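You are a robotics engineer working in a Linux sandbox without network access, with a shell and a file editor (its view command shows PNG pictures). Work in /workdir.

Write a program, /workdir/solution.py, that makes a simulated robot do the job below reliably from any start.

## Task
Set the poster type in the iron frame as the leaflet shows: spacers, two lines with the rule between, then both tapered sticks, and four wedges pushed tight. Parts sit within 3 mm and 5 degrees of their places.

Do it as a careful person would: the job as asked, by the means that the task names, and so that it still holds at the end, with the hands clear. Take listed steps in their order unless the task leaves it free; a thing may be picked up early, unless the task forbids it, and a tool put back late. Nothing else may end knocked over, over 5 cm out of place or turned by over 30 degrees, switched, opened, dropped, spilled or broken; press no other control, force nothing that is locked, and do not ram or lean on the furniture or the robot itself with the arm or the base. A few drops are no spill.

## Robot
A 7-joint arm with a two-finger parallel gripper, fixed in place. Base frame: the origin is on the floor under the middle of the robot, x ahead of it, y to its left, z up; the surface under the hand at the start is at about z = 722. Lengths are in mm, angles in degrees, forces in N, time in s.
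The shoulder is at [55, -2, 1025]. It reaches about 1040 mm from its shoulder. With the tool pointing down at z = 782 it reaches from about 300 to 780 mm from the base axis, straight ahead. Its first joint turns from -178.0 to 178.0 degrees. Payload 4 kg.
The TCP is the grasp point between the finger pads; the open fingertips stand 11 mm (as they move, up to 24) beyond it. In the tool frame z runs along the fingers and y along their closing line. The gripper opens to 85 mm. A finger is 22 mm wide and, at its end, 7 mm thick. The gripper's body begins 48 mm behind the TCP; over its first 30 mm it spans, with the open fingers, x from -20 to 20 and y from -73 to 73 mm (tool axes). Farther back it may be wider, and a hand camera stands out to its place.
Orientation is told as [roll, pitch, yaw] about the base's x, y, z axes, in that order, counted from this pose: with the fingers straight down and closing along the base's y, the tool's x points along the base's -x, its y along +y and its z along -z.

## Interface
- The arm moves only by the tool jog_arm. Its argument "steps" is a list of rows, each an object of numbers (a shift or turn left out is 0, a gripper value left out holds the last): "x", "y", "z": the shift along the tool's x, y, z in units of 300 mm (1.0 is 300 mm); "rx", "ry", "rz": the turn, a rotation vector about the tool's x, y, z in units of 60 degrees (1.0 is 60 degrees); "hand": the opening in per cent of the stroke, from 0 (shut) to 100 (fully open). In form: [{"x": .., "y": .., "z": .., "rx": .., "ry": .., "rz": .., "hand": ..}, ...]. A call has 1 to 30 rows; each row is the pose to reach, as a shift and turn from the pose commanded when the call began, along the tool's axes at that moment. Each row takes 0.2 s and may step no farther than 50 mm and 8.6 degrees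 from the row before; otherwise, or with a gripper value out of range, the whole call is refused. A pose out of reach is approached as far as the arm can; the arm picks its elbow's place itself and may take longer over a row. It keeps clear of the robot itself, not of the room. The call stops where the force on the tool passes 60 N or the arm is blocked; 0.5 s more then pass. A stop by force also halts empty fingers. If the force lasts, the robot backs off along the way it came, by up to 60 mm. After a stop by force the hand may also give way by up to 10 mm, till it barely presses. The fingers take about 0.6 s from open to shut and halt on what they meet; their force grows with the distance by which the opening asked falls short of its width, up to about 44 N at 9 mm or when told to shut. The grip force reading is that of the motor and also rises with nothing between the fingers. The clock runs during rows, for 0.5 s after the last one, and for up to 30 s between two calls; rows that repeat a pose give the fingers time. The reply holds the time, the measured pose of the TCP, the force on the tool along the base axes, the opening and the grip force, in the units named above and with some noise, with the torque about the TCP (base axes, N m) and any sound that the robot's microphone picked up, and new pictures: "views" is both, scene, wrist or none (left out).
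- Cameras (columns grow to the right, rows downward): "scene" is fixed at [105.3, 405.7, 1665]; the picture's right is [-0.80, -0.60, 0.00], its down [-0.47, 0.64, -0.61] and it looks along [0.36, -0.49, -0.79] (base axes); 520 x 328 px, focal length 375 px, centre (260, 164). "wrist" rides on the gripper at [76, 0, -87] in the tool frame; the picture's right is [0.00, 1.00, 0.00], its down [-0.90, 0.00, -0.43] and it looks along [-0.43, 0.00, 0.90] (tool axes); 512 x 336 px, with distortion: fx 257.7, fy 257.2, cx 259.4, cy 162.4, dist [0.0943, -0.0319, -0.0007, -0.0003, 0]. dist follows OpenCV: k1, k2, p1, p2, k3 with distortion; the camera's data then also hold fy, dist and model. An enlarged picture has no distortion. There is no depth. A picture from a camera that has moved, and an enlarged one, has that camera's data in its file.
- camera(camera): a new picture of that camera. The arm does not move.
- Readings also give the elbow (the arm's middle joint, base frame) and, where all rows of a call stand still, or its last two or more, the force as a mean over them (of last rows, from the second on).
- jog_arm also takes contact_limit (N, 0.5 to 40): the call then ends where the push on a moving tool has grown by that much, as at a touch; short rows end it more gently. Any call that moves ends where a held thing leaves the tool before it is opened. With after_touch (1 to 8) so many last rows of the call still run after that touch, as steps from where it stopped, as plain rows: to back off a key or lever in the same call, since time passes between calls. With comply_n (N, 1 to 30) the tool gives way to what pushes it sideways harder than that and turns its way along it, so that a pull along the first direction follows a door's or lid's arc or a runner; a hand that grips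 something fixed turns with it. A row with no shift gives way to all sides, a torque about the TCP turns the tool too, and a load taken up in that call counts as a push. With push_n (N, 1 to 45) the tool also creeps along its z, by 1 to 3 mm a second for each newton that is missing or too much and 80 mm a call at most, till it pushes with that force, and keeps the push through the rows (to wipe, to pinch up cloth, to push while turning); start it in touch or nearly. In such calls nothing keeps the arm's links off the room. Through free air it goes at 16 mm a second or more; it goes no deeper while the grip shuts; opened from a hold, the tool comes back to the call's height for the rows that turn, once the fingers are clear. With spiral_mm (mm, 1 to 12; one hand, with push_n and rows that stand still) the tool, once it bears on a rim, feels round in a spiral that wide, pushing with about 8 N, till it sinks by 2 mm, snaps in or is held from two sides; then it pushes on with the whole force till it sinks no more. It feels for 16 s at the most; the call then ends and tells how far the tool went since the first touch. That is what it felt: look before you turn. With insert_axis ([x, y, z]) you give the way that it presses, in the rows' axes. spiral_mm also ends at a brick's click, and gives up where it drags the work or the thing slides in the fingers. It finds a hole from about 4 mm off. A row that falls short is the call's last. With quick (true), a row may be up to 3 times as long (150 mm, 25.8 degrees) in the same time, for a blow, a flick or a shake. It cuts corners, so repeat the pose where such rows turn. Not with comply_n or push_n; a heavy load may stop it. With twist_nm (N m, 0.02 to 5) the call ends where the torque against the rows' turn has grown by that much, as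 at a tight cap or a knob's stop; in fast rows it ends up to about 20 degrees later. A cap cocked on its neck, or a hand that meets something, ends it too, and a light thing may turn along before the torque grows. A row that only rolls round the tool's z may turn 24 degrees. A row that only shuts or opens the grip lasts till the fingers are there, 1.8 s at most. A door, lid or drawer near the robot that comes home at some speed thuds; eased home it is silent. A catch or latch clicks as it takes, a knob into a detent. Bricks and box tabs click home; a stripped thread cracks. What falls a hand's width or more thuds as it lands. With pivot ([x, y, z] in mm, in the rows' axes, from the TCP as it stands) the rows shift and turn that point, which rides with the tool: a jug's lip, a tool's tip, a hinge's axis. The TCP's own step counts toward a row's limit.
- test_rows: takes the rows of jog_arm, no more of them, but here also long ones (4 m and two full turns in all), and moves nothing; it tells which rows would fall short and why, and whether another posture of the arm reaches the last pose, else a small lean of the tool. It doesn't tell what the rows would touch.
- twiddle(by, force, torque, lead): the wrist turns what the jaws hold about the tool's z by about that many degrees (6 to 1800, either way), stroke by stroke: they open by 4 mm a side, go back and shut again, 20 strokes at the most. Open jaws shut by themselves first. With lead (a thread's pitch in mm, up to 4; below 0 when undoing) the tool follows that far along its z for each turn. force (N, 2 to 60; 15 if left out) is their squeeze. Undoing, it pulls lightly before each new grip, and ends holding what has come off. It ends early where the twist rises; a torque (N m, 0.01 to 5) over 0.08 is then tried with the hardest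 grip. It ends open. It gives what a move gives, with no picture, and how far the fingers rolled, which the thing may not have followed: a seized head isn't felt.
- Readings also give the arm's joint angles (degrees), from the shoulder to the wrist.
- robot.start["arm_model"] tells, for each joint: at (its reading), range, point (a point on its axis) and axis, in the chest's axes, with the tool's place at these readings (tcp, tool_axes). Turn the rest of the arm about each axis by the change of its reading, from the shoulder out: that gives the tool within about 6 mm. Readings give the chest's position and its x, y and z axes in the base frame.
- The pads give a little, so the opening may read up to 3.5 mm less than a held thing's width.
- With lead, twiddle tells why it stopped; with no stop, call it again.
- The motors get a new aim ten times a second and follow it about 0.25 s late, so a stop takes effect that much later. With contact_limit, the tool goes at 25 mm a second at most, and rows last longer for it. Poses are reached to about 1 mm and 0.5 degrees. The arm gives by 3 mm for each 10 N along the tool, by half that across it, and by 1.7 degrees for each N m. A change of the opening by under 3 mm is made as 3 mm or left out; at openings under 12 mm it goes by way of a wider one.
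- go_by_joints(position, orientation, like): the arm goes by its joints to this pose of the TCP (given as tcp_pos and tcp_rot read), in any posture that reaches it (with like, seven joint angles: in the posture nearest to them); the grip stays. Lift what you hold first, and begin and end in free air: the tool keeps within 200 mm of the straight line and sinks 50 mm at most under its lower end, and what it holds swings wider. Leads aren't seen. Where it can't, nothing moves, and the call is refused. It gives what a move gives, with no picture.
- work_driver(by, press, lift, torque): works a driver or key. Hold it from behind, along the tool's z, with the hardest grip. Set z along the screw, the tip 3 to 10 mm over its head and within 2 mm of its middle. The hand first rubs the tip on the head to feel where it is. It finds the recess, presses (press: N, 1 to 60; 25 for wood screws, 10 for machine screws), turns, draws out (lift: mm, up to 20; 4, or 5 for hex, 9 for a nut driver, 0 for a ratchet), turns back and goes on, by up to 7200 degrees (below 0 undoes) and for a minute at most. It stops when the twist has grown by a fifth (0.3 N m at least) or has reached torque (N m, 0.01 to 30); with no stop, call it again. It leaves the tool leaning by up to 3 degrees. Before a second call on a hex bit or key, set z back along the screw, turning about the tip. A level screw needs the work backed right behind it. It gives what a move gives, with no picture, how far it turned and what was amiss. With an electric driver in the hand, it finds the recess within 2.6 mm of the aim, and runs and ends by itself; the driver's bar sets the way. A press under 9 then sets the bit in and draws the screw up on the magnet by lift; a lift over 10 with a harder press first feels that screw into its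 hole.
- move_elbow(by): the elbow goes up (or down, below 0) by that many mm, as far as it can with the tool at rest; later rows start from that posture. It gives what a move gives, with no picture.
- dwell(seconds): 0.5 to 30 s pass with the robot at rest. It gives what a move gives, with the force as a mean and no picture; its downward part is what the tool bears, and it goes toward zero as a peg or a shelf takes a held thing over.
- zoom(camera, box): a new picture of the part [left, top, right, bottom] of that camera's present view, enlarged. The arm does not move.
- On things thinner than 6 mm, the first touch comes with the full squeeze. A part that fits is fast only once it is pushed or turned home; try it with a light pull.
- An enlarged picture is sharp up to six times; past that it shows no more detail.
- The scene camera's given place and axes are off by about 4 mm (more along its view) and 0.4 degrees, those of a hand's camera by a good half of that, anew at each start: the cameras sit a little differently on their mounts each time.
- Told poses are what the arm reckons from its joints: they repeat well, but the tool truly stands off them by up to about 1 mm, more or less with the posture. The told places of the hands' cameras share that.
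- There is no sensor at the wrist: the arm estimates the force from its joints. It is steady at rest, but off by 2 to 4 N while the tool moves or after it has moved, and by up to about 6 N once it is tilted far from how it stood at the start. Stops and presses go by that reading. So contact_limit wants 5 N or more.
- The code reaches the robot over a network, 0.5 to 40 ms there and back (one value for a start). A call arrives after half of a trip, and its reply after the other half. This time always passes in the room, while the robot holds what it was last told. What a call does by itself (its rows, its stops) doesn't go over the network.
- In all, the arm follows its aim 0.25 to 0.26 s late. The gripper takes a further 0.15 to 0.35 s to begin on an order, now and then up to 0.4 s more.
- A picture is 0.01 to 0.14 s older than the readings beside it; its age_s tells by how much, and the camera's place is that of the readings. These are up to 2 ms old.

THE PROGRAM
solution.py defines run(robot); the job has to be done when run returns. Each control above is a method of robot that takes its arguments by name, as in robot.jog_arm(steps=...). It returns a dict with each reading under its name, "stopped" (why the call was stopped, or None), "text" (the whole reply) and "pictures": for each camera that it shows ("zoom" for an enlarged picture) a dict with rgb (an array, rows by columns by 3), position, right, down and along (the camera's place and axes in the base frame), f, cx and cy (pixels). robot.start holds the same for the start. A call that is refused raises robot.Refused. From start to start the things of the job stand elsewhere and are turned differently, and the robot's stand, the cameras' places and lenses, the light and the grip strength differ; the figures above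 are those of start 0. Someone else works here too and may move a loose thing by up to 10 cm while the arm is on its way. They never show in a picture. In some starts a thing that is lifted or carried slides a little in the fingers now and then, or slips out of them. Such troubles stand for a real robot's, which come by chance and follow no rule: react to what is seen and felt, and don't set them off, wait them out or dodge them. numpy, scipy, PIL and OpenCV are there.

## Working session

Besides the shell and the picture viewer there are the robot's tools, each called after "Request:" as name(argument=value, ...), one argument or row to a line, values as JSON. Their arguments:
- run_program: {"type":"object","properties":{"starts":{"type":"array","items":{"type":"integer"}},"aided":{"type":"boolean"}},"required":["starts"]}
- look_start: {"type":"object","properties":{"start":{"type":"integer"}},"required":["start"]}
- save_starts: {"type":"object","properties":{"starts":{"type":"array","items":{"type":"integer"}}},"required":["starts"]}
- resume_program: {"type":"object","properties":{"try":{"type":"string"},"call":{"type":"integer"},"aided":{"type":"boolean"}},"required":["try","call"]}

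Start 0 reads:
clock: 0.0
tcp_pos: [280.4, -422.6, 986.3]
tcp_rot: [0.1, 0.0, 0.0]
wrist_force: [0.0, 0.0, 0.0]
wrist_torque: [0.0, 0.0, 0.0]
width: 85.1
grasp_force: 0.1
joint angles: [-62.7, 25.6, -0.1, 84.6, 0.0, 69.9, -117.4]
elbow: [139.0, -164.1, 1404.1]
chest position: [0.1, 0.1, 1024.7]
chest axes: [[1.0, -0.0004, 0.0], [0.0004, 1.0, 0.0], [0.0, 0.0, 1.0]]
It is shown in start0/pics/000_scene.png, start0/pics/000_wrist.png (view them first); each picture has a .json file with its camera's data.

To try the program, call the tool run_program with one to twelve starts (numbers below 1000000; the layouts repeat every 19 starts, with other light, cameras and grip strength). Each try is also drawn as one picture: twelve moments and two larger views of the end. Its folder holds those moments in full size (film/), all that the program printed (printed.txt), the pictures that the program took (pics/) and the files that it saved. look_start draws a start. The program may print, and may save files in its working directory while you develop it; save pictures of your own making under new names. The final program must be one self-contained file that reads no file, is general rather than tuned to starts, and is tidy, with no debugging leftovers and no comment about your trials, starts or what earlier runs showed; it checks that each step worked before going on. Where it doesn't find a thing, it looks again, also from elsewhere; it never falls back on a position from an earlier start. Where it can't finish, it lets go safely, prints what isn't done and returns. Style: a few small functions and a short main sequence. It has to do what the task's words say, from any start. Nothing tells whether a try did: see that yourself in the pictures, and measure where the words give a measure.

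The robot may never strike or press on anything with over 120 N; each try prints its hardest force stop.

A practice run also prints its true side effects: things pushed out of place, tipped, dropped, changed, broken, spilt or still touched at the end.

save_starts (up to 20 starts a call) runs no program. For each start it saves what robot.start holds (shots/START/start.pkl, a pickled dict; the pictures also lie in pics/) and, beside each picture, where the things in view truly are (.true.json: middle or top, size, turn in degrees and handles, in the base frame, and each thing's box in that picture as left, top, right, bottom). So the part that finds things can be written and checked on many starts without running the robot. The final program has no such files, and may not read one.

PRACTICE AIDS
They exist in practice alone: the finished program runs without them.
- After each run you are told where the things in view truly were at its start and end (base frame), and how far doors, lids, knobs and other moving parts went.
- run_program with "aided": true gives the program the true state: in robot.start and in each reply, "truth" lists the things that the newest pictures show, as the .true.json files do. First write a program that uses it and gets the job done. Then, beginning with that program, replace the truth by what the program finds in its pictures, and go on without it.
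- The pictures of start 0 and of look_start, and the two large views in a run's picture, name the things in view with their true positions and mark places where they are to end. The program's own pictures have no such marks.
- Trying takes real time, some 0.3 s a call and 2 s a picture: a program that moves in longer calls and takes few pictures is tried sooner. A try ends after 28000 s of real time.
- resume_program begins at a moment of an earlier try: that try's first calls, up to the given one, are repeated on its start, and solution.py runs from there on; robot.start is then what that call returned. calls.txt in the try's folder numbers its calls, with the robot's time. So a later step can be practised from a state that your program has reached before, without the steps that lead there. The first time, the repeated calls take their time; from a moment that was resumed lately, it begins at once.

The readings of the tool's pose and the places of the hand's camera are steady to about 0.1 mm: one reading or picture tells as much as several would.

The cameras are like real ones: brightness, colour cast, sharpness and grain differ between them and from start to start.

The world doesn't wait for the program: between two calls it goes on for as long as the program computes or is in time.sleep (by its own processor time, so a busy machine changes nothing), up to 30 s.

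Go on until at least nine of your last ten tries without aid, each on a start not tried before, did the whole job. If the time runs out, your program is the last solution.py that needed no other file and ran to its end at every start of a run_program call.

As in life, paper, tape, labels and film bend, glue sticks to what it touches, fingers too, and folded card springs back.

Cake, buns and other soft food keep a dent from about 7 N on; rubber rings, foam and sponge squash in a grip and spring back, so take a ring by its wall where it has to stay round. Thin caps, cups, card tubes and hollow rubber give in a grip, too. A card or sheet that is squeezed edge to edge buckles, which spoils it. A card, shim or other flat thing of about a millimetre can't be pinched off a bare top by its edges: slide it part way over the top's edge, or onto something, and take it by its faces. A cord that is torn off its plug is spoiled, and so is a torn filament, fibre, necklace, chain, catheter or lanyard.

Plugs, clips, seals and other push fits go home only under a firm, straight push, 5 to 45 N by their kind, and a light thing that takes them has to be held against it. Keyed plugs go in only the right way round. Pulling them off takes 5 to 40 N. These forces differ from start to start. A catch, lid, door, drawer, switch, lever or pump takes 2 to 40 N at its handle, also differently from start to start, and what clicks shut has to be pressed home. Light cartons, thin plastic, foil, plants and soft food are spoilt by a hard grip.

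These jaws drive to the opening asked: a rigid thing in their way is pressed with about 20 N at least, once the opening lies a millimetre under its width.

```bash
cd /workdir; ls -laR . | head -50; cat start0/pics/*.json; nproc; free -g; python3 --version
```

```text
.:
total 16
drwxr-xr-x  4 agent agent 4096 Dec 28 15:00 .
drwxr-xr-x 22 root  root  4096 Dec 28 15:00 ..
drwxr-xr-x  2 agent agent 4096 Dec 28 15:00 pics
drwxr-xr-x  3 agent agent 4096 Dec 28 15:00 start0

./pics:
total 8
drwxr-xr-x 2 agent agent 4096 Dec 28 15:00 .
drwxr-xr-x 4 agent agent 4096 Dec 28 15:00 ..

./start0:
total 12
drwxr-xr-x 3 agent agent 4096 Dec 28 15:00 .
drwxr-xr-x 4 agent agent 4096 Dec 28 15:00 ..
drwxr-xr-x 2 agent agent 4096 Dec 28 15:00 pics

./start0/pics:
total 576
drwxr-xr-x 2 agent agent   4096 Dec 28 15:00 .
drwxr-xr-x 3 agent agent   4096 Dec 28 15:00 ..
-rw-r--r-- 1 agent agent    197 Jan  1  1970 000_scene.json
-rw-r--r-- 1 agent agent 320364 Jan  1  1970 000_scene.png
-rw-r--r-- 1 agent agent    275 Jan  1  1970 000_wrist.json
-rw-r--r-- 1 agent agent 245915 Jan  1  1970 000_wrist.png
{"position": [105.3, 405.7, 1665.0], "right": [-0.8027, -0.5963, 0.0], "down": [-0.4728, 0.6364, -0.6095], "along": [0.3635, -0.4893, -0.7928], "f": 374.8, "cx": 260.0, "cy": 164.0, "age_s": 0.115}{"position": [204.6, -423.5, 1073.0], "right": [-0.0001, 1.0, 0.0026], "down": [0.9025, -0.0011, 0.4308], "along": [0.4308, 0.0023, -0.9025], "f": 257.7, "cx": 259.4, "cy": 162.4, "fy": 257.2, "dist": [0.0943, -0.0319, -0.0007, -0.0003, 0], "model": "radial", "age_s": 0.138}2
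               total        used        free      shared  buff/cache   available
Mem:               3           0           3           0           0           3
Swap:              0           0           0
Python 3.13.15
```

View /workdir/start0/pics/000_scene.png

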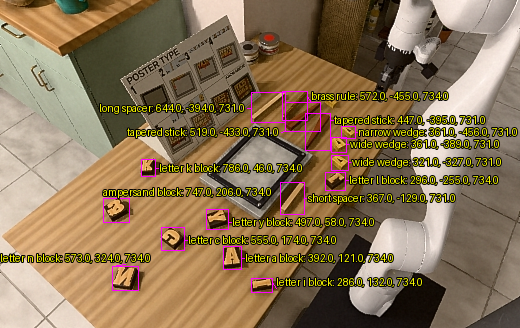

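View /workdir/start0/pics/000_wrist.png

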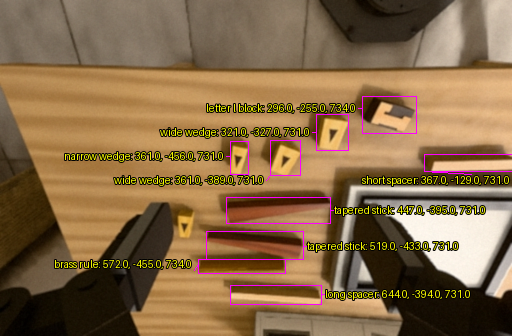

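Request:
save_starts(
  starts=[0,1,2,3,4,5,6,7,8,9,10,11,12,13,14,15,16,17,18],
)

```text
shots/0: start.pkl, pics/000_scene.true.json, pics/000_wrist.true.json
shots/1: start.pkl, pics/000_scene.true.json, pics/000_wrist.true.json
shots/2: start.pkl, pics/000_scene.true.json, pics/000_wrist.true.json
shots/3: start.pkl, pics/000_scene.true.json, pics/000_wrist.true.json
shots/4: start.pkl, pics/000_scene.true.json, pics/000_wrist.true.json
shots/5: start.pkl, pics/000_scene.true.json, pics/000_wrist.true.json
shots/6: start.pkl, pics/000_scene.true.json, pics/000_wrist.true.json
shots/7: start.pkl, pics/000_scene.true.json, pics/000_wrist.true.json
shots/8: start.pkl, pics/000_scene.true.json, pics/000_wrist.true.json
shots/9: start.pkl, pics/000_scene.true.json, pics/000_wrist.true.json
shots/10: start.pkl, pics/000_scene.true.json, pics/000_wrist.true.json
shots/11: start.pkl, pics/000_scene.true.json, pics/000_wrist.true.json
shots/12: start.pkl, pics/000_scene.true.json, pics/000_wrist.true.json
shots/13: start.pkl, pics/000_scene.true.json, pics/000_wrist.true.json
shots/14: start.pkl, pics/000_scene.true.json, pics/000_wrist.true.json
shots/15: start.pkl, pics/000_scene.true.json, pics/000_wrist.true.json
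shots/16: start.pkl, pics/000_scene.true.json, pics/000_wrist.true.json
shots/17: start.pkl, pics/000_scene.true.json, pics/000_wrist.true.json
shots/18: start.pkl, pics/000_scene.true.json, pics/000_wrist.true.json
```

Request:
look_start(
  start=1,
)

```text
clock: 0.0
tcp_pos: [254.5, -382.6, 998.4]
tcp_rot: [0.0, 0.0, 0.1]
wrist_force: [0.0, 0.0, 0.0]
wrist_torque: [0.0, 0.0, 0.0]
width: 85.1
grasp_force: 0.1
joint angles: [-62.0, 18.9, 1.8, 92.6, -0.7, 68.6, -116.0]
elbow: [119.0, -123.0, 1423.0]
chest position: [0.2, -0.1, 1024.9]
chest axes: [[1.0, 0.0, 0.0], [0.0, 1.0, 0.0], [0.0, 0.0, 1.0]]
pictures: runs/002_start1/pics/000_scene.png, runs/002_start1/pics/000_wrist.png
```

```bash
cd /workdir; ls -R shots/0 runs; cat shots/0/pics/000_scene.true.json; echo; cat shots/0/pics/000_wrist.true.json; python3 -c "
import pickle
s=pickle.load(open('shots/0/start.pkl','rb'))
for k,v in s.items():
    if k=='pictures':
        for c,p in v.items(): print(c,{a:(b if a!='rgb' else b.shape) for a,b in p.items()})
    else: print(k,':',v)
"
```

```text
runs:
002_start1

runs/002_start1:
pics

runs/002_start1/pics:
000_scene.json
000_scene.png
000_wrist.json
000_wrist.png

shots/0:
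pics
start.pkl

shots/0/pics:
000_scene.json
000_scene.png
000_scene.true.json
000_wrist.json
000_wrist.png
000_wrist.true.json
{"time_s": 0.0, "things": [{"name": "long spacer", "centre": [644.0, -394.0, 731.0], "size": [167.0, 15.0, 19.0], "yaw": -95.0, "tilt": 0, "foot_top_z": [722.0, 741.0], "box": [251, 92, 285, 122]}, {"name": "short spacer", "centre": [367.0, -129.0, 731.0], "size": [108.0, 15.0, 19.0], "yaw": 92.0, "tilt": 0, "foot_top_z": [722.0, 741.0], "box": [280, 182, 304, 214]}, {"name": "letter c block", "centre": [555.0, 174.0, 734.0], "size": [38.0, 50.0, 23.0], "yaw": -90.0, "tilt": 0, "foot_top_z": [722.0, 745.0], "box": [161, 227, 184, 250]}, {"name": "letter l block", "centre": [296.0, -255.0, 734.0], "size": [31.0, 50.0, 23.0], "yaw": -16.0, "tilt": 0, "foot_top_z": [722.0, 745.0], "box": [325, 172, 345, 190]}, {"name": "letter a block", "centre": [392.0, 121.0, 734.0], "size": [43.0, 50.0, 23.0], "yaw": -137.0, "tilt": 0, "foot_top_z": [722.0, 745.0], "box": [223, 246, 241, 269]}, {"name": "letter y block", "centre": [497.0, 58.0, 734.0], "size": [40.0, 50.0, 23.0], "yaw": 147.0, "tilt": 0, "foot_top_z": [722.0, 745.0], "box": [206, 209, 228, 229]}, {"name": "ampersand block", "centre": [747.0, 206.0, 734.0], "size": [49.0, 50.0, 23.0], "yaw": -106.0, "tilt": 0, "foot_top_z": [722.0, 745.0], "box": [103, 198, 129, 222]}, {"name": "letter i block", "centre": [286.0, 132.0, 734.0], "size": [21.0, 50.0, 23.0], "yaw": 136.0, "tilt": 0, "foot_top_z": [722.0, 745.0], "box": [251, 278, 272, 292]}, {"name": "letter n block", "centre": [573.0, 324.0, 734.0], "size": [46.0, 50.0, 23.0], "yaw": 29.0, "tilt": 0, "foot_top_z": [722.0, 745.0], "box": [112, 266, 138, 290]}, {"name": "letter k block", "centre": [786.0, 46.0, 734.0], "size": [36.0, 50.0, 23.0], "yaw":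 40.0, "tilt": 0, "foot_top_z": [722.0, 745.0], "box": [141, 159, 155, 176]}, {"name": "brass rule", "centre": [572.0, -455.0, 734.0], "size": [152.0, 8.0, 23.0], "yaw": -89.0, "tilt": 0, "foot_top_z": [722.0, 745.0], "box": [282, 91, 307, 120]}, {"name": "tapered stick", "centre": [519.0, -433.0, 731.0], "size": [161.0, 30.0, 19.0], "yaw": -100.0, "tilt": 0, "foot_top_z": [722.0, 741.0], "box": [285, 102, 320, 131]}, {"name": "tapered stick", "centre": [447.0, -395.0, 731.0], "size": [161.0, 30.0, 19.0], "yaw": 98.0, "tilt": 0, "foot_top_z": [722.0, 741.0], "box": [305, 113, 330, 150]}, {"name": "wide wedge", "centre": [321.0, -327.0, 731.0], "size": [42.0, 32.0, 19.0], "yaw": -9.0, "tilt": 0, "foot_top_z": [722.0, 741.0], "box": [331, 155, 348, 170]}, {"name": "wide wedge", "centre": [361.0, -389.0, 731.0], "size": [42.0, 32.0, 19.0], "yaw": -22.0, "tilt": 0, "foot_top_z": [722.0, 741.0], "box": [331, 137, 346, 152]}, {"name": "narrow wedge", "centre": [361.0, -456.0, 731.0], "size": [42.0, 21.0, 19.0], "yaw": -13.0, "tilt": 0, "foot_top_z": [722.0, 741.0], "box": [341, 126, 355, 138]}]}
{"time_s": 0.0, "things": [{"name": "long spacer", "centre": [644.0, -394.0, 731.0], "size": [167.0, 15.0, 19.0], "yaw": -95.0, "tilt": 0, "foot_top_z": [722.0, 741.0], "box": [230, 285, 321, 304]}, {"name": "short spacer", "centre": [367.0, -129.0, 731.0], "size": [108.0, 15.0, 19.0], "yaw": 92.0, "tilt": 0, "foot_top_z": [722.0, 741.0], "box": [424, 154, 518, 171]}, {"name": "letter c block", "centre": [555.0, 174.0, 734.0], "size": [38.0, 50.0, 23.0], "yaw": -90.0, "tilt": 0, "foot_top_z": [722.0, 745.0]}, {"name": "letter l block", "centre": [296.0, -255.0, 734.0], "size": [31.0, 50.0, 23.0], "yaw": -16.0, "tilt": 0, "foot_top_z": [722.0, 745.0], "box": [362, 96, 416, 133]}, {"name":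 "letter a block", "centre": [392.0, 121.0, 734.0], "size": [43.0, 50.0, 23.0], "yaw": -137.0, "tilt": 0, "foot_top_z": [722.0, 745.0]}, {"name": "letter y block", "centre": [497.0, 58.0, 734.0], "size": [40.0, 50.0, 23.0], "yaw": 147.0, "tilt": 0, "foot_top_z": [722.0, 745.0]}, {"name": "ampersand block", "centre": [747.0, 206.0, 734.0], "size": [49.0, 50.0, 23.0], "yaw": -106.0, "tilt": 0, "foot_top_z": [722.0, 745.0]}, {"name": "letter i block", "centre": [286.0, 132.0, 734.0], "size": [21.0, 50.0, 23.0], "yaw": 136.0, "tilt": 0, "foot_top_z": [722.0, 745.0]}, {"name": "letter n block", "centre": [573.0, 324.0, 734.0], "size": [46.0, 50.0, 23.0], "yaw": 29.0, "tilt": 0, "foot_top_z": [722.0, 745.0]}, {"name": "letter k block", "centre": [786.0, 46.0, 734.0], "size": [36.0, 50.0, 23.0], "yaw": 40.0, "tilt": 0, "foot_top_z": [722.0, 745.0]}, {"name": "brass rule", "centre": [572.0, -455.0, 734.0], "size": [152.0, 8.0, 23.0], "yaw": -89.0, "tilt": 0, "foot_top_z": [722.0, 745.0], "box": [198, 259, 285, 273]}, {"name": "tapered stick", "centre": [519.0, -433.0, 731.0], "size": [161.0, 30.0, 19.0], "yaw": -100.0, "tilt": 0, "foot_top_z": [722.0, 741.0], "box": [206, 231, 303, 259]}, {"name": "tapered stick", "centre": [447.0, -395.0, 731.0], "size": [161.0, 30.0, 19.0], "yaw": 98.0, "tilt": 0, "foot_top_z": [722.0, 741.0], "box": [226, 197, 330, 223]}, {"name": "wide wedge", "centre": [321.0, -327.0, 731.0], "size": [42.0, 32.0, 19.0], "yaw": -9.0, "tilt": 0, "foot_top_z": [722.0, 741.0], "box": [316, 114, 348, 150]}, {"name": "wide wedge", "centre": [361.0, -389.0, 731.0], "size": [42.0, 32.0, 19.0], "yaw": -22.0, "tilt": 0, "foot_top_z": [722.0, 741.0], "box": [270, 140, 300, 175]}, {"name": "narrow wedge", "centre": [361.0, -456.0, 731.0], "size": [42.0, 21.0, 19.0], "yaw":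 -13.0, "tilt": 0, "foot_top_z": [722.0, 741.0], "box": [230, 141, 248, 174]}]}stopped : None
text : clock: 0.0
tcp_pos: [280.4, -422.6, 986.3]
tcp_rot: [0.1, 0.0, 0.0]
wrist_force: [0.0, 0.0, 0.0]
wrist_torque: [0.0, 0.0, 0.0]
width: 85.1
grasp_force: 0.1
joint angles: [-62.7, 25.6, -0.1, 84.6, 0.0, 69.9, -117.4]
elbow: [139.0, -164.1, 1404.1]
chest position: [0.1, 0.1, 1024.7]
chest axes: [[1.0, -0.0004, 0.0], [0.0004, 1.0, 0.0], [0.0, 0.0, 1.0]]
clock : 0.0
tcp_pos : [280.4, -422.6, 986.3]
tcp_rot : [0.1, 0.0, 0.0]
wrist_force : [0.0, 0.0, 0.0]
wrist_torque : [0.0, 0.0, 0.0]
width : 85.1
grasp_force : 0.1
joint angles : [-62.7, 25.6, -0.1, 84.6, 0.0, 69.9, -117.4]
elbow : [139.0, -164.1, 1404.1]
chest position : [0.1, 0.1, 1024.7]
chest axes : [[1.0, -0.0004, 0.0], [0.0004, 1.0, 0.0], [0.0, 0.0, 1.0]]
scene {'position': array([ 105.3,  405.7, 1665. ]), 'right': array([-0.8027, -0.5963,  0.    ]), 'down': array([-0.4728,  0.6364, -0.6095]), 'along': array([ 0.3635, -0.4893, -0.7928]), 'f': 374.8, 'cx': 260.0, 'cy': 164.0, 'age_s': 0.115, 'rgb': (328, 520, 3)}
wrist {'position': array([ 204.6, -423.5, 1073. ]), 'right': array([-1.0e-04,  1.0e+00,  2.6e-03]), 'down': array([ 0.9025, -0.0011,  0.4308]), 'along': array([ 0.4308,  0.0023, -0.9025]), 'f': 257.7, 'cx': 259.4, 'cy': 162.4, 'fy': 257.2, 'dist': array([ 0.0943, -0.0319, -0.0007, -0.0003,  0.    ]), 'model': 'radial', 'age_s': 0.138, 'rgb': (336, 512, 3)}
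arm_model : {'at': [-62.72, 25.61, -0.13, 84.56, -0.01, 69.92, -117.4], 'range': [[-175.0, 175.0], [-126.0, 126.0], [-175.0, 175.0], [2.0, 145.0], [-175.0, 175.0], [-117.0, 117.0], [-175.0, 175.0]], 'point': [[60.0, 0.0, -128.4], [55.2, -2.5, 0.0], [91.2, -86.2, 189.7], [138.6, -164.1, 379.4], [234.4, -334.8, 307.6], [280.3, -423.0, 271.0], [280.5, -422.6, 103.6]], 'axis': [[0.0, 0.0, 1.0], [0.8887, 0.4584, 0.0], [-0.1982, 0.3842, -0.9017], [0.8878, 0.4602, 0.001], [-0.4323, 0.8332, 0.3448], [0.8878, 0.4602, 0.0011], [-0.0003, -0.0019, 1.0]], 'slides': [False, False, False, False, False, False, False], 'tcp': [280.6, -422.4, -38.5], 'tool_axes': [[-1.0, 0.0, -0.0003], [0.0, 1.0, 0.0019], [0.0003, 0.0019, -1.0]]}
```

View /workdir/runs/002_start1/pics/000_scene.png

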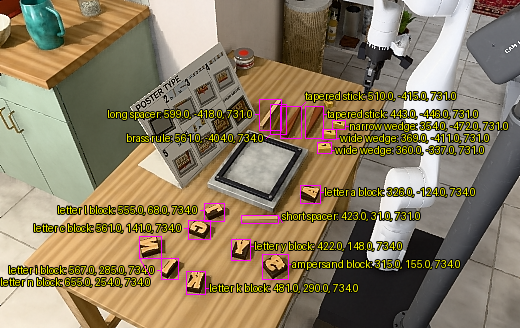

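```bash
cd /workdir; python3 - <<'E'
import json,pickle
for s in range(19):
    t=json.load(open(f'shots/{s}/pics/000_scene.true.json'))['things']
    t2=json.load(open(f'shots/{s}/pics/000_wrist.true.json'))['things']
    st=pickle.load(open(f'shots/{s}/start.pkl','rb'))
    print('---',s,st['tcp_pos'],st['pictures']['scene']['position'],st['pictures']['scene']['f'],st['pictures']['scene']['rgb'].shape,st['pictures']['wrist']['f'])
    seen=[]
    for a in t+t2:
        k=(a['name'],tuple(a['centre']))
        if k in seen: continue
        seen.append(k)
    print('; '.join(f"{k[0].replace('letter ','').replace(' block','')} {k[1][0]:.0f},{k[1][1]:.0f}" for k in seen), seen[0][1][2])
E
cat > solution.py <<'E'
import numpy as np
def run(robot):
    r=robot.zoom(camera='scene',box=[110,20,270,160])
    print(r['text'])
    print({k:v for k,v in r['pictures']['zoom'].items() if k!='rgb'}, r['pictures']['zoom']['rgb'].shape)
    robot.zoom(camera='scene',box=[120,40,200,110])
    robot.zoom(camera='scene',box=[180,25,260,95])
    robot.zoom(camera='scene',box=[135,90,215,160])
    robot.zoom(camera='scene',box=[190,70,270,140])
    robot.zoom(camera='scene',box=[210,120,330,220])
E
```

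```text
--- 0 [280.4, -422.6, 986.3] [ 105.3  405.7 1665. ] 374.8 (328, 520, 3) 257.7
long spacer 644,-394; short spacer 367,-129; c 555,174; l 296,-255; a 392,121; y 497,58; ampersand 747,206; i 286,132; n 573,324; k 786,46; brass rule 572,-455; tapered stick 519,-433; tapered stick 447,-395; wide wedge 321,-327; wide wedge 361,-389; narrow wedge 361,-456 731.0
--- 1 [254.5, -382.6, 998.4] [  63.8  751.7 1805.5] 450.6 (328, 520, 3) 257.7
long spacer 599,-418; short spacer 423,31; c 561,141; l 555,68; a 326,-124; y 422,148; ampersand 315,155; i 567,285; n 655,254; k 481,290; brass rule 561,-404; tapered stick 510,-415; tapered stick 443,-446; wide wedge 360,-337; wide wedge 369,-411; narrow wedge 354,-472 731.0
--- 2 [459.3, -17.8, 1044.3] [-259.6  507.7 1555.7] 328.6 (328, 520, 3) 257.7
long spacer 773,285; short spacer 352,220; c 252,313; l 369,623; a 334,526; y 463,727; ampersand 158,482; i 194,586; n 254,436; k 153,722; brass rule 723,234; tapered stick 679,192; tapered stick 674,92; wide wedge 491,125; wide wedge 577,79; narrow wedge 764,103 731.0
--- 3 [441.7, 128.4, 1027.5] [-395.2  344.7 1636. ] 347.0 (328, 520, 3) 257.7
long spacer 645,269; short spacer 103,483; c 130,787; l -2,530; a 183,338; y 257,838; ampersand 146,567; i 283,649; n 304,214; k 179,663; brass rule 601,264; tapered stick 583,209; tapered stick 557,149; wide wedge 401,120; wide wedge 437,72; narrow wedge 503,59 731.0
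--- 4 [323.7, -326.8, 1028.1] [  78.7  519.4 1560.1] 362.7 (328, 520, 3) 257.7
long spacer 640,-331; short spacer 360,35; c 297,-71; l 498,347; a 337,-151; y 496,105; ampersand 588,201; i 713,297; n 764,209; k 371,212; brass rule 575,-383; tapered stick 520,-413; tapered stick 456,-350; wide wedge 349,-298; wide wedge 337,-358; narrow wedge 344,-426 731.0
--- 5 [443.7, 99.5, 1079.8] [ -24.9 -536.2 1633.1] 435.6 (328, 520, 3) 257.7
long spacer 607,-291; short spacer 389,279; c 561,335; l 293,328; a 285,110; y 325,-25; ampersand 361,410; i 594,484; n 501,252; k 292,249; brass rule 566,-244; tapered stick 512,-250; tapered stick 450,-255; wide wedge 299,-133; wide wedge 369,-213; narrow wedge 366,-288 731.0
--- 6 [306.1, 341.6, 1051.4] [ 698.2 -446.1 1390.8] 378.2 (328, 520, 3) 257.7
long spacer 709,242; short spacer 265,284; c 194,505; l 7,553; a 147,386; y 88,505; ampersand 322,545; i 375,682; n 177,663; k 269,629; brass rule 658,198; tapered stick 641,147; tapered stick 558,134; wide wedge 339,147; wide wedge 518,81; narrow wedge 488,-9 731.0
--- 7 [541.6, 57.0, 986.2] [ 342.9 -744.5 1544.5] 313.0 (328, 520, 3) 257.7
long spacer 605,-351; short spacer 331,12; c 516,172; l 530,374; a 365,290; y 430,211; ampersand 676,206; i 744,340; n 296,157; k 671,288; brass rule 557,-304; tapered stick 510,-315; tapered stick 449,-342; wide wedge 329,-200; wide wedge 347,-289; narrow wedge 312,-359 731.0
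--- 8 [539.2, -9.8, 1002.6] [-751.9  699.5 1685.5] 450.6 (328, 520, 3) 257.7
long spacer 689,245; short spacer 209,391; c 252,647; l 342,601; a 214,289; y 202,546; ampersand -9,634; i 147,774; n 87,555; k 80,428; brass rule 613,239; tapered stick 583,209; tapered stick 548,138; wide wedge 308,191; wide wedge 409,149; narrow wedge 460,20 731.0
--- 9 [444.6, -323.3, 974.1] [  -3.2  747.7 1480.3] 379.3 (328, 520, 3) 257.7
long spacer 615,-258; short spacer 335,213; c 335,111; l 323,322; a 483,391; y 594,321; ampersand 386,405; i 523,547; n 452,218; k 761,238; brass rule 574,-301; tapered stick 517,-315; tapered stick 450,-265; wide wedge 348,-87; wide wedge 358,-231; narrow wedge 359,-286 731.0
--- 10 [436.4, 234.1, 1059.3] [ 640.  -500.3 1451.1] 385.7 (328, 520, 3) 257.7
long spacer 816,219; short spacer 226,368; c 324,623; l 340,194; a 168,698; y 289,448; ampersand 145,500; i 217,252; n 458,88; k 372,418; brass rule 725,154; tapered stick 704,97; tapered stick 645,49; wide wedge 544,54; wide wedge 496,-5; narrow wedge 587,-38 731.0
--- 11 [449.8, 94.5, 1037.6] [  98.5 -585.2 1610.6] 323.3 (328, 520, 3) 257.7
long spacer 624,-409; short spacer 382,123; c 515,376; l 657,231; a 643,326; y 455,99; ampersand 310,107; i 443,299; n 361,258; k 542,149; brass rule 569,-410; tapered stick 509,-393; tapered stick 453,-352; wide wedge 305,-292; wide wedge 392,-296; narrow wedge 383,-383 731.0
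--- 12 [313.9, 336.4, 1038.5] [-648.7  533.6 1622.7] 450.6 (328, 520, 3) 257.7
long spacer 754,211; short spacer 212,290; c 280,670; l 331,468; a 302,240; y 80,551; ampersand 239,458; i 199,518; n 120,406; k 340,620; brass rule 707,171; tapered stick 653,153; tapered stick 631,68; wide wedge 406,150; wide wedge 481,42; narrow wedge 522,-20 731.0
--- 13 [51.8, 466.5, 1053.7] [ 368.5 -181.7 1718.2] 394.7 (328, 520, 3) 257.7
long spacer 669,359; short spacer 160,482; c 93,654; l 353,707; a 203,600; y 129,852; ampersand 247,741; i 1,676; n 234,355; k 73,556; brass rule 642,289; tapered stick 585,269; tapered stick 550,208; wide wedge 378,213; wide wedge 476,191; narrow wedge 503,114 731.0
--- 14 [435.5, 121.6, 1047.0] [-336.9  415.2 1627.2] 390.1 (328, 520, 3) 257.7
long spacer 767,248; short spacer 250,501; c 117,675; l 376,174; a 403,538; y 355,704; ampersand 195,612; i 306,804; n 291,291; k 173,420; brass rule 727,220; tapered stick 693,174; tapered stick 653,107; wide wedge 515,116; wide wedge 554,69; narrow wedge 553,-10 731.0
--- 15 [404.8, 277.1, 1029.8] [-271.6 -813.9 1551.8] 450.6 (328, 520, 3) 257.7
long spacer 606,-294; short spacer 479,230; c 574,375; l 671,158; a 551,191; y 425,492; ampersand 682,377; i 371,395; n 333,38; k 410,310; brass rule 555,-290; tapered stick 513,-246; tapered stick 449,-297; wide wedge 291,-57; wide wedge 323,-244; narrow wedge 382,-250 731.0
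--- 16 [446.4, 109.2, 1031.5] [-606.4  754.6 1626. ] 450.6 (328, 520, 3) 257.7
long spacer 736,281; short spacer 247,337; c 301,634; l 128,590; a 315,522; y 450,757; ampersand 322,756; i 212,449; n 30,582; k 196,647; brass rule 702,252; tapered stick 682,197; tapered stick 612,166; wide wedge 464,145; wide wedge 524,79; narrow wedge 585,77 731.0
--- 17 [436.9, -69.3, 1057.8] [-197.7  930.4 1654.6] 450.6 (328, 520, 3) 257.7
long spacer 631,-263; short spacer 361,238; c 458,332; l 526,426; a 629,331; y 749,415; ampersand 593,502; i 295,397; n 339,76; k 386,406; brass rule 562,-211; tapered stick 517,-245; tapered stick 445,-224; wide wedge 344,-87; wide wedge 335,-211; narrow wedge 390,-270 731.0
--- 18 [326.6, 323.4, 1026.8] [-782.6  667.3 1521.9] 450.6 (328, 520, 3) 257.7
long spacer 711,295; short spacer 218,510; c 133,429; l 200,629; a 109,530; y 280,302; ampersand 339,616; i 414,806; n 127,778; k 13,543; brass rule 662,270; tapered stick 620,233; tapered stick 598,175; wide wedge 443,206; wide wedge 403,151; narrow wedge 501,159 731.0
```

Request:
run_program(
  starts=[0],
  aided=true,
)

```text
start 0: the program ran to its end; ended at 0 s after 6 calls; force stops 0; side effects: none; picture: runs/003_start0/film.png
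truly, at the start (base frame, mm): long spacer middle [644.0, -394.0, 731.0], turned -95.0 degrees; short spacer middle [367.0, -129.0, 731.0], turned 92.0 degrees; letter c block middle [555.0, 174.0, 734.0], turned -90.0 degrees; letter l block middle [296.0, -255.0, 734.0], turned -16.0 degrees; letter a block middle [392.0, 121.0, 734.0], turned -137.0 degrees; letter y block middle [497.0, 58.0, 734.0], turned 147.0 degrees; ampersand block middle [747.0, 206.0, 734.0], turned -106.0 degrees; letter i block middle [286.0, 132.0, 734.0], turned 136.0 degrees; letter n block middle [573.0, 324.0, 734.0], turned 29.0 degrees; letter k block middle [786.0, 46.0, 734.0], turned 40.0 degrees; brass rule middle [572.0, -455.0, 734.0], turned -89.0 degrees; tapered stick middle [519.0, -433.0, 731.0], turned -100.0 degrees; tapered stick middle [447.0, -395.0, 731.0], turned 98.0 degrees; wide wedge middle [321.0, -327.0, 731.0], turned -9.0 degrees; wide wedge middle [361.0, -389.0, 731.0], turned -22.0 degrees; narrow wedge middle [361.0, -456.0, 731.0], turned -13.0 degrees
truly, at the end (base frame, mm): long spacer middle [644.0, -394.0, 731.0], turned -95.0 degrees; short spacer middle [367.0, -129.0, 731.0], turned 92.0 degrees; letter c block middle [555.0, 174.0, 734.0], turned -90.0 degrees; letter l block middle [296.0, -255.0, 734.0], turned -16.0 degrees; letter a block middle [392.0, 121.0, 734.0], turned -137.0 degrees; letter y block middle [497.0, 58.0, 734.0], turned 147.0 degrees; ampersand block middle [747.0, 206.0, 734.0], turned -106.0 degrees; letter i block middle [286.0, 132.0, 734.0], turned 136.0 degrees; letter n block middle [573.0, 324.0, 734.0], turned 29.0 degrees; letter k block middle [786.0, 46.0, 734.0], turned 40.0 degrees; brass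 rule middle [572.0, -455.0, 734.0], turned -89.0 degrees; tapered stick middle [519.0, -433.0, 731.0], turned -100.0 degrees; tapered stick middle [447.0, -395.0, 731.0], turned 98.0 degrees; wide wedge middle [321.0, -327.0, 731.0], turned -9.0 degrees; wide wedge middle [361.0, -389.0, 731.0], turned -22.0 degrees; narrow wedge middle [361.0, -456.0, 731.0], turned -13.0 degrees
2.34 times; it has an f, cx and cy of its own
{'position': array([ 105.3,  405.7, 1665. ]), 'right': array([-0.8027, -0.5963,  0.    ]), 'down': array([-0.4728,  0.6364, -0.6095]), 'along': array([ 0.3635, -0.4893, -0.7928]), 'f': 878.1, 'cx': 424.0, 'cy': 337.4, 'age_s': 0.135} (328, 520, 3)
```

```bash
cd /workdir; ls -R runs/003_start0; cat runs/003_start0/calls.txt
```

```text
runs/003_start0:
calls.txt
film
film.png
pics
printed.txt
solution.py

runs/003_start0/film:
00_0s.png
01_0s.png
02_0s.png
03_0s.png
04_0s.png
05_0s.png
06_0s.png
07_0s.png
08_0s.png
09_0s.png
10_0s.png
11_0s.png

runs/003_start0/pics:
000_scene.json
000_scene.png
000_wrist.json
000_wrist.png
001_zoom.json
001_zoom.png
002_zoom.json
002_zoom.png
003_zoom.json
003_zoom.png
004_zoom.json
004_zoom.png
005_zoom.json
005_zoom.png
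006_zoom.json
006_zoom.png
1 0.0 s zoom
2 0.0 s zoom
3 0.1 s zoom
4 0.1 s zoom
5 0.1 s zoom
6 0.1 s zoom
```

View /workdir/runs/003_start0/film.png

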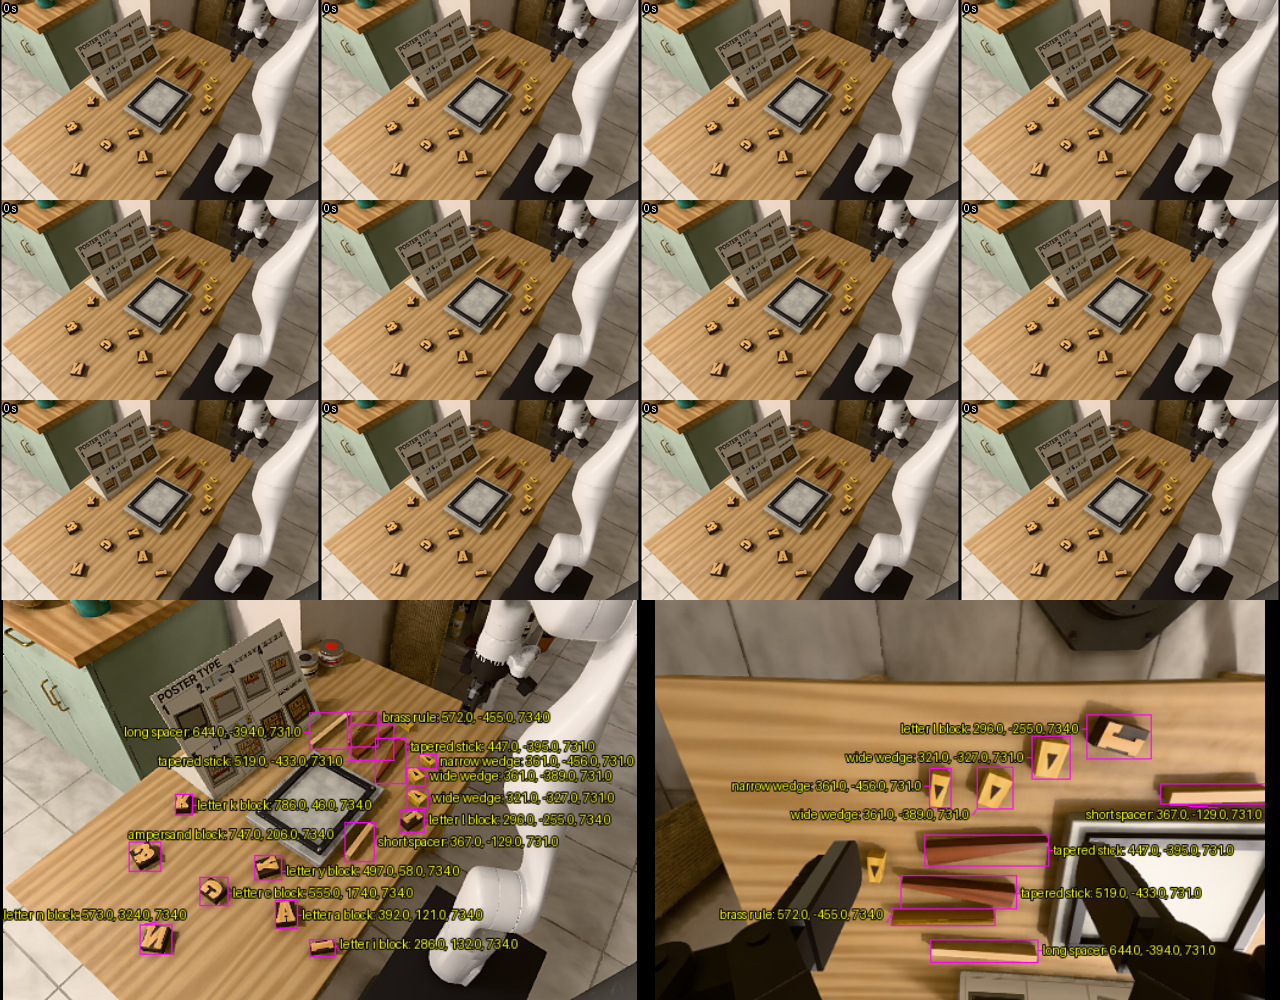

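```bash
cd /workdir; mkdir -p v; python3 - <<'E'
from PIL import Image
ims=[Image.open(f'runs/003_start0/pics/00{i}_zoom.png') for i in range(1,7)]
W=Image.new('RGB',(1040*1,328*3))
for i,m in enumerate(ims): W.paste(m,((i%2)*520,(i//2)*328))
W=W.resize((1560,1476),Image.LANCZOS); W.save('v/a.png')
E
```

```text
(no output)
```

View /workdir/v/a.png

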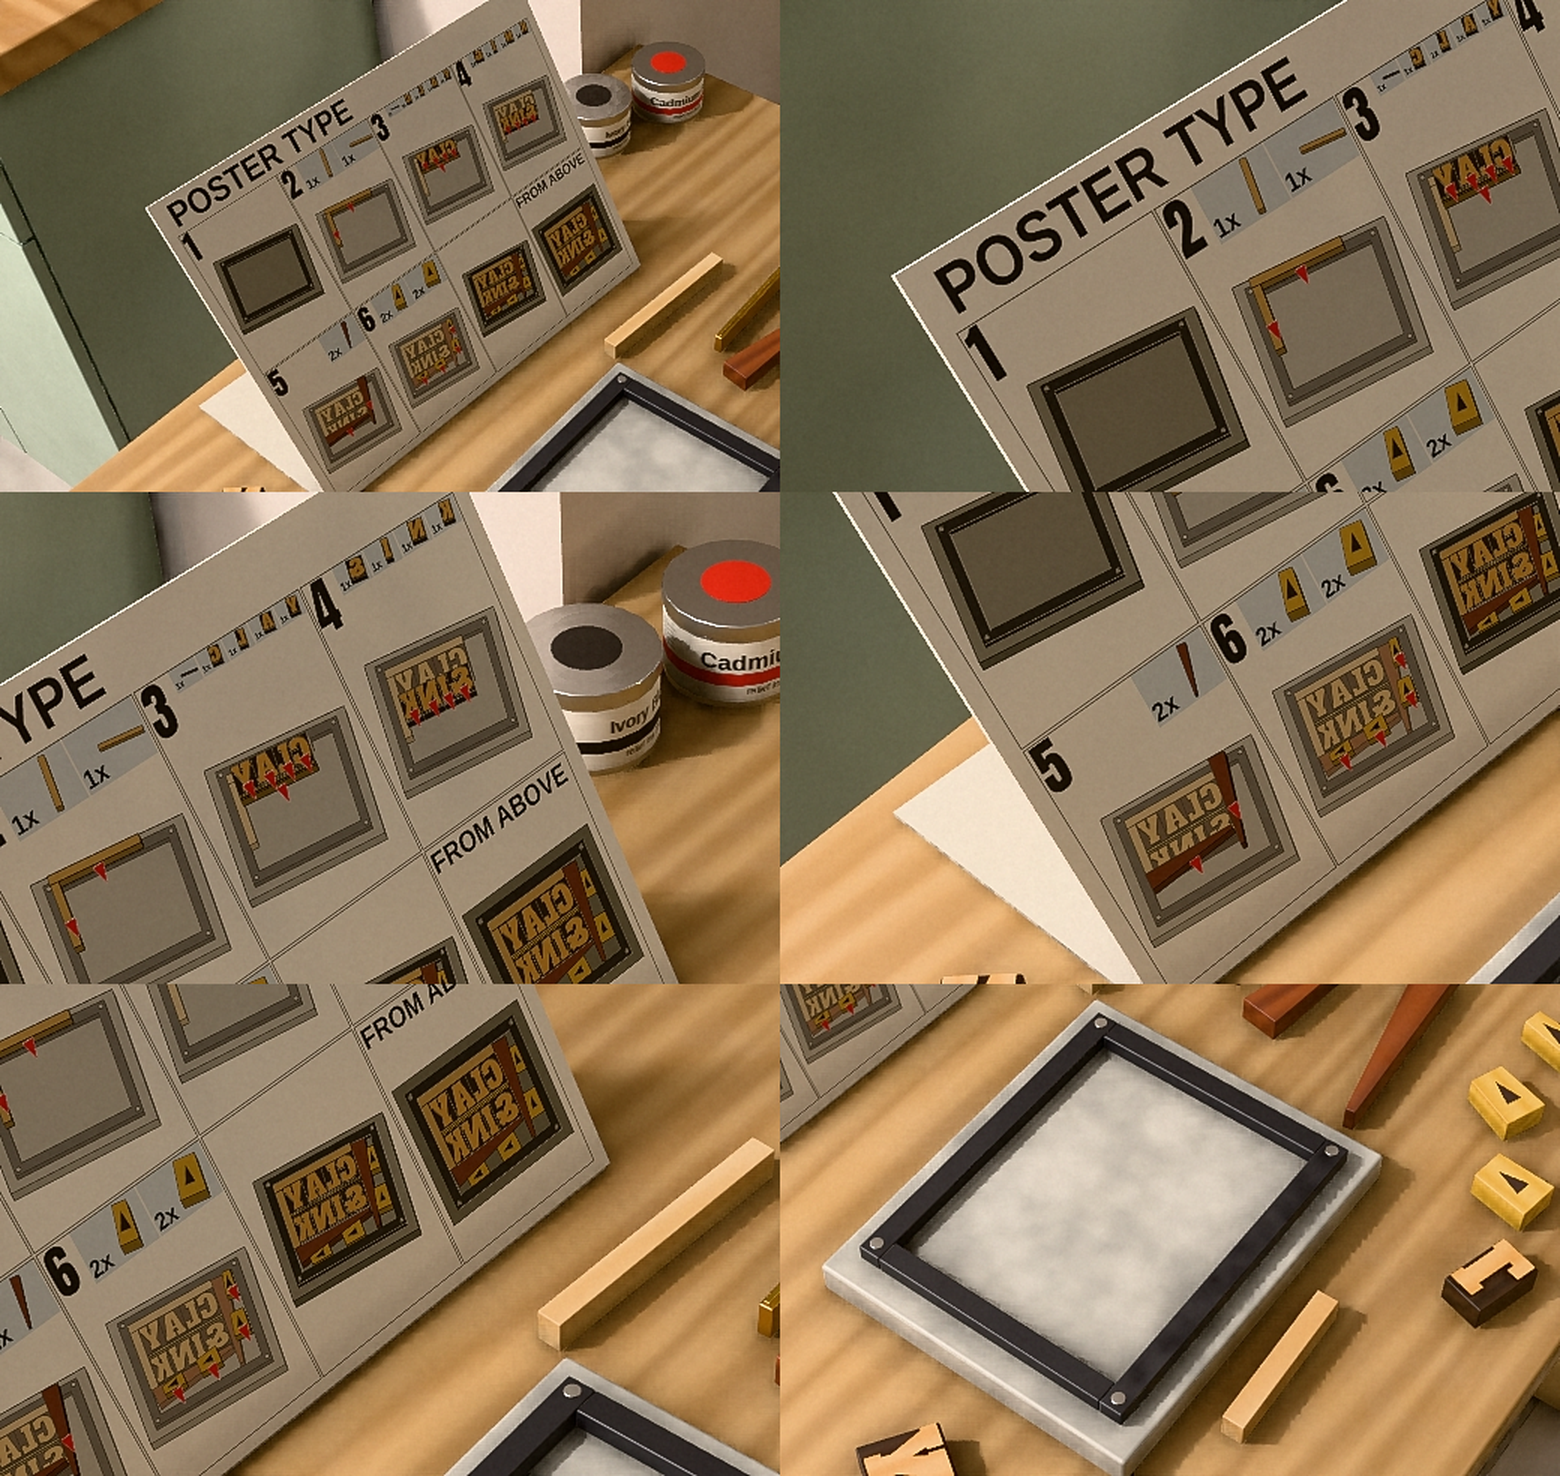

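```bash
cd /workdir; cat > base.py <<'E'
import numpy as np, cv2, pickle
from scipy.spatial.transform import Rotation as Rot
DOWN=np.diag([-1.,1.,-1.])
def rot(yaw,pitch=0,roll=0):
    return Rot.from_euler('xyz',[roll,pitch,yaw],degrees=True).as_matrix()@DOWN
class Arm:
    def __init__(s,robot):
        s.robot=robot; s.r=robot.start; s.sync()
    def sync(s):
        s.p=np.array(s.r['tcp_pos'],float); a=s.r['tcp_rot']; s.R=rot(a[2],a[1],a[0])
    def rows(s,p,R,step=40,turn=8,hand=None):
        d=s.R.T@(np.array(p,float)-s.p); w=Rot.from_matrix(s.R.T@R).as_rotvec(degrees=True)
        n=max(1,int(np.ceil(max(np.linalg.norm(d)/step,np.linalg.norm(w)/turn))))
        out=[]
        for i in range(1,n+1):
            a=d*i/n/300; b=w*i/n/60
            row=dict(x=a[0],y=a[1],z=a[2],rx=b[0],ry=b[1],rz=b[2])
            row={k:float(v) for k,v in row.items()}
            if hand is not None: row['hand']=float(hand)/85*100
            out.append(row)
        return out
    def move(s,p,R=None,step=40,turn=8,hand=None,hold=0,**kw):
        if R is None: R=s.R
        p=np.array(p,float)
        while True:
            rows=s.rows(p,R,step,turn,hand)
            if len(rows)+hold<=30: break
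            r=rows[24]
            s.r=s.robot.jog_arm(steps=rows[:25])
            s.p=s.p+s.R@np.array([r['x'],r['y'],r['z']])*300
            s.R=s.R@Rot.from_rotvec(np.array([r['rx'],r['ry'],r['rz']])*60,degrees=True).as_matrix()
        s.r=s.robot.jog_arm(steps=rows+[rows[-1]]*hold,**kw)
        if s.r['stopped']: s.sync()
        else: s.p=p; s.R=R
        return s.r
def brief(r):
    return f"t={r['clock']} p={r['tcp_pos']} rot={r['tcp_rot']} F={r['wrist_force']} T={r['wrist_torque']} w={r['width']} g={r['grasp_force']} stop={r['stopped']}"
E
cat > exp1.py <<'E'
def run(robot):
    A=Arm(robot); keep=[]
    def shot(r):
        keep.append(r); print(brief(r))
    r=A.move([580,-175,900],rot(0,-40),views='both'); shot(r); print(r['text'])
    for box in ([96,0,256,105],[256,0,416,105],[96,84,256,189],[256,84,416,189],[96,168,256,273],[256,168,416,273]):
        keep.append(robot.zoom(camera='wrist',box=box))
    r=A.move([540,-160,880],rot(0,0),views='both'); shot(r)
    r=A.move([480,-160,900],rot(0,25.5),views='both'); shot(r)
    r=A.move([480,-160,900],rot(0,25.5),hand=0,hold=4,views='both'); shot(r)
    pickle.dump(keep,open('keep.pkl','wb'))
E
cat base.py exp1.py > solution.py
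```

```text
(no output)
```

Request:
run_program(
  starts=[0],
  aided=true,
)

```text
start 0: the program ran to its end; ended at 9 s after 10 calls; force stops 0; side effects: none; picture: runs/004_start0/film.png
truly, at the start (base frame, mm): long spacer middle [644.0, -394.0, 731.0], turned -95.0 degrees; short spacer middle [367.0, -129.0, 731.0], turned 92.0 degrees; letter c block middle [555.0, 174.0, 734.0], turned -90.0 degrees; letter l block middle [296.0, -255.0, 734.0], turned -16.0 degrees; letter a block middle [392.0, 121.0, 734.0], turned -137.0 degrees; letter y block middle [497.0, 58.0, 734.0], turned 147.0 degrees; ampersand block middle [747.0, 206.0, 734.0], turned -106.0 degrees; letter i block middle [286.0, 132.0, 734.0], turned 136.0 degrees; letter n block middle [573.0, 324.0, 734.0], turned 29.0 degrees; letter k block middle [786.0, 46.0, 734.0], turned 40.0 degrees; brass rule middle [572.0, -455.0, 734.0], turned -89.0 degrees; tapered stick middle [519.0, -433.0, 731.0], turned -100.0 degrees; tapered stick middle [447.0, -395.0, 731.0], turned 98.0 degrees; wide wedge middle [321.0, -327.0, 731.0], turned -9.0 degrees; wide wedge middle [361.0, -389.0, 731.0], turned -22.0 degrees; narrow wedge middle [361.0, -456.0, 731.0], turned -13.0 degrees
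truly, at the end (base frame, mm): long spacer middle [644.0, -394.0, 731.0], turned -95.0 degrees; short spacer middle [367.0, -129.0, 731.0], turned 92.0 degrees; letter c block middle [555.0, 174.0, 734.0], turned -90.0 degrees; letter l block middle [296.0, -255.0, 734.0], turned -16.0 degrees; letter a block middle [392.0, 121.0, 734.0], turned -137.0 degrees; letter y block middle [497.0, 58.0, 734.0], turned 147.0 degrees; ampersand block middle [747.0, 206.0, 734.0], turned -106.0 degrees; letter i block middle [286.0, 132.0, 734.0], turned 136.0 degrees; letter n block middle [573.0, 324.0, 734.0], turned 29.0 degrees; letter k block middle [786.0, 46.0, 734.0], turned 40.0 degrees; brass rule middle [572.0, -455.0, 734.0], turned -89.0 degrees; tapered stick middle [519.0, -433.0, 731.0], turned -100.0 degrees; tapered stick middle [447.0, -395.0, 731.0], turned 98.0 degrees; wide wedge middle [321.0, -327.0, 731.0], turned -9.0 degrees; wide wedge middle [361.0, -389.0, 731.0], turned -22.0 degrees; narrow wedge middle [361.0, -456.0, 731.0], turned -13.0 degrees
t=2.5 p=[580.1, -174.2, 900.6] rot=[0.0, -39.9, -0.2] F=[-1.4, 2.6, 0.4] T=[-0.37, -0.3, -0.24] w=85.1 g=0.0 stop=None
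clock: 2.5
tcp_pos: [580.1, -174.2, 900.6]
tcp_rot: [0.0, -39.9, -0.2]
wrist_force: [-1.4, 2.6, 0.4]
wrist_torque: [-0.37, -0.3, -0.24]
width: 85.1
grasp_force: 0.0
joint angles: [-55.7, 32.9, -37.8, 118.4, -38.3, -2.3, -112.4]
elbow: [181.0, -190.1, 1379.9]
joints allow a turn about the tool's z of: [110.0, -360.0]
chest position: [0.1, -0.0, 1024.7]
chest axes: [[1.0, 0.0, 0.0], [0.0, 1.0, 0.0001], [0.0, -0.0001, 1.0]]
t=5.3 p=[540.0, -159.7, 879.7] rot=[0.0, 0.1, 0.0] F=[0.9, 0.1, -0.2] T=[0.05, 0.03, 0.03] w=85.1 g=0.1 stop=None
t=6.6 p=[480.5, -160.0, 900.3] rot=[-0.1, 25.5, -0.1] F=[0.1, -1.2, -0.3] T=[0.29, -0.04, -0.11] w=85.1 g=0.2 stop=None
t=9.1 p=[480.5, -160.0, 900.0] rot=[0.0, 25.6, -0.1] F=[0.2, -1.0, -0.1] T=[0.28, -0.06, -0.11] w=0.0 g=31.5 stop=None
```

```bash
cd /workdir; ls runs/004_start0/pics; cat > mont.py <<'E'
import sys
from PIL import Image
def mont(files,out,cols=2,scale=1.0):
    ims=[Image.open(f).convert('RGB') if isinstance(f,str) else Image.fromarray(f) for f in files]
    w=max(m.width for m in ims); h=max(m.height for m in ims)
    rows=(len(ims)+cols-1)//cols
    W=Image.new('RGB',(w*cols,h*rows))
    for i,m in enumerate(ims): W.paste(m,((i%cols)*w,(i//cols)*h))
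    if scale!=1: W=W.resize((int(W.width*scale),int(W.height*scale)),Image.LANCZOS)
    W.save(out)
if __name__=='__main__':
    mont(sys.argv[4:],sys.argv[1],int(sys.argv[2]),float(sys.argv[3]))
E
python3 mont.py v/a.png 2 1.3 runs/004_start0/pics/00[1-9]_wrist.png runs/004_start0/pics/010_wrist.png; python3 mont.py v/b.png 2 1.4 runs/004_start0/pics/*zoom.png
```

```text
000_scene.json
000_scene.png
000_wrist.json
000_wrist.png
001_scene.json
001_scene.png
001_wrist.json
001_wrist.png
002_zoom.json
002_zoom.png
003_zoom.json
003_zoom.png
004_zoom.json
004_zoom.png
005_zoom.json
005_zoom.png
006_zoom.json
006_zoom.png
007_zoom.json
007_zoom.png
008_scene.json
008_scene.png
008_wrist.json
008_wrist.png
009_scene.json
009_scene.png
009_wrist.json
009_wrist.png
010_scene.json
010_scene.png
010_wrist.json
010_wrist.png
```

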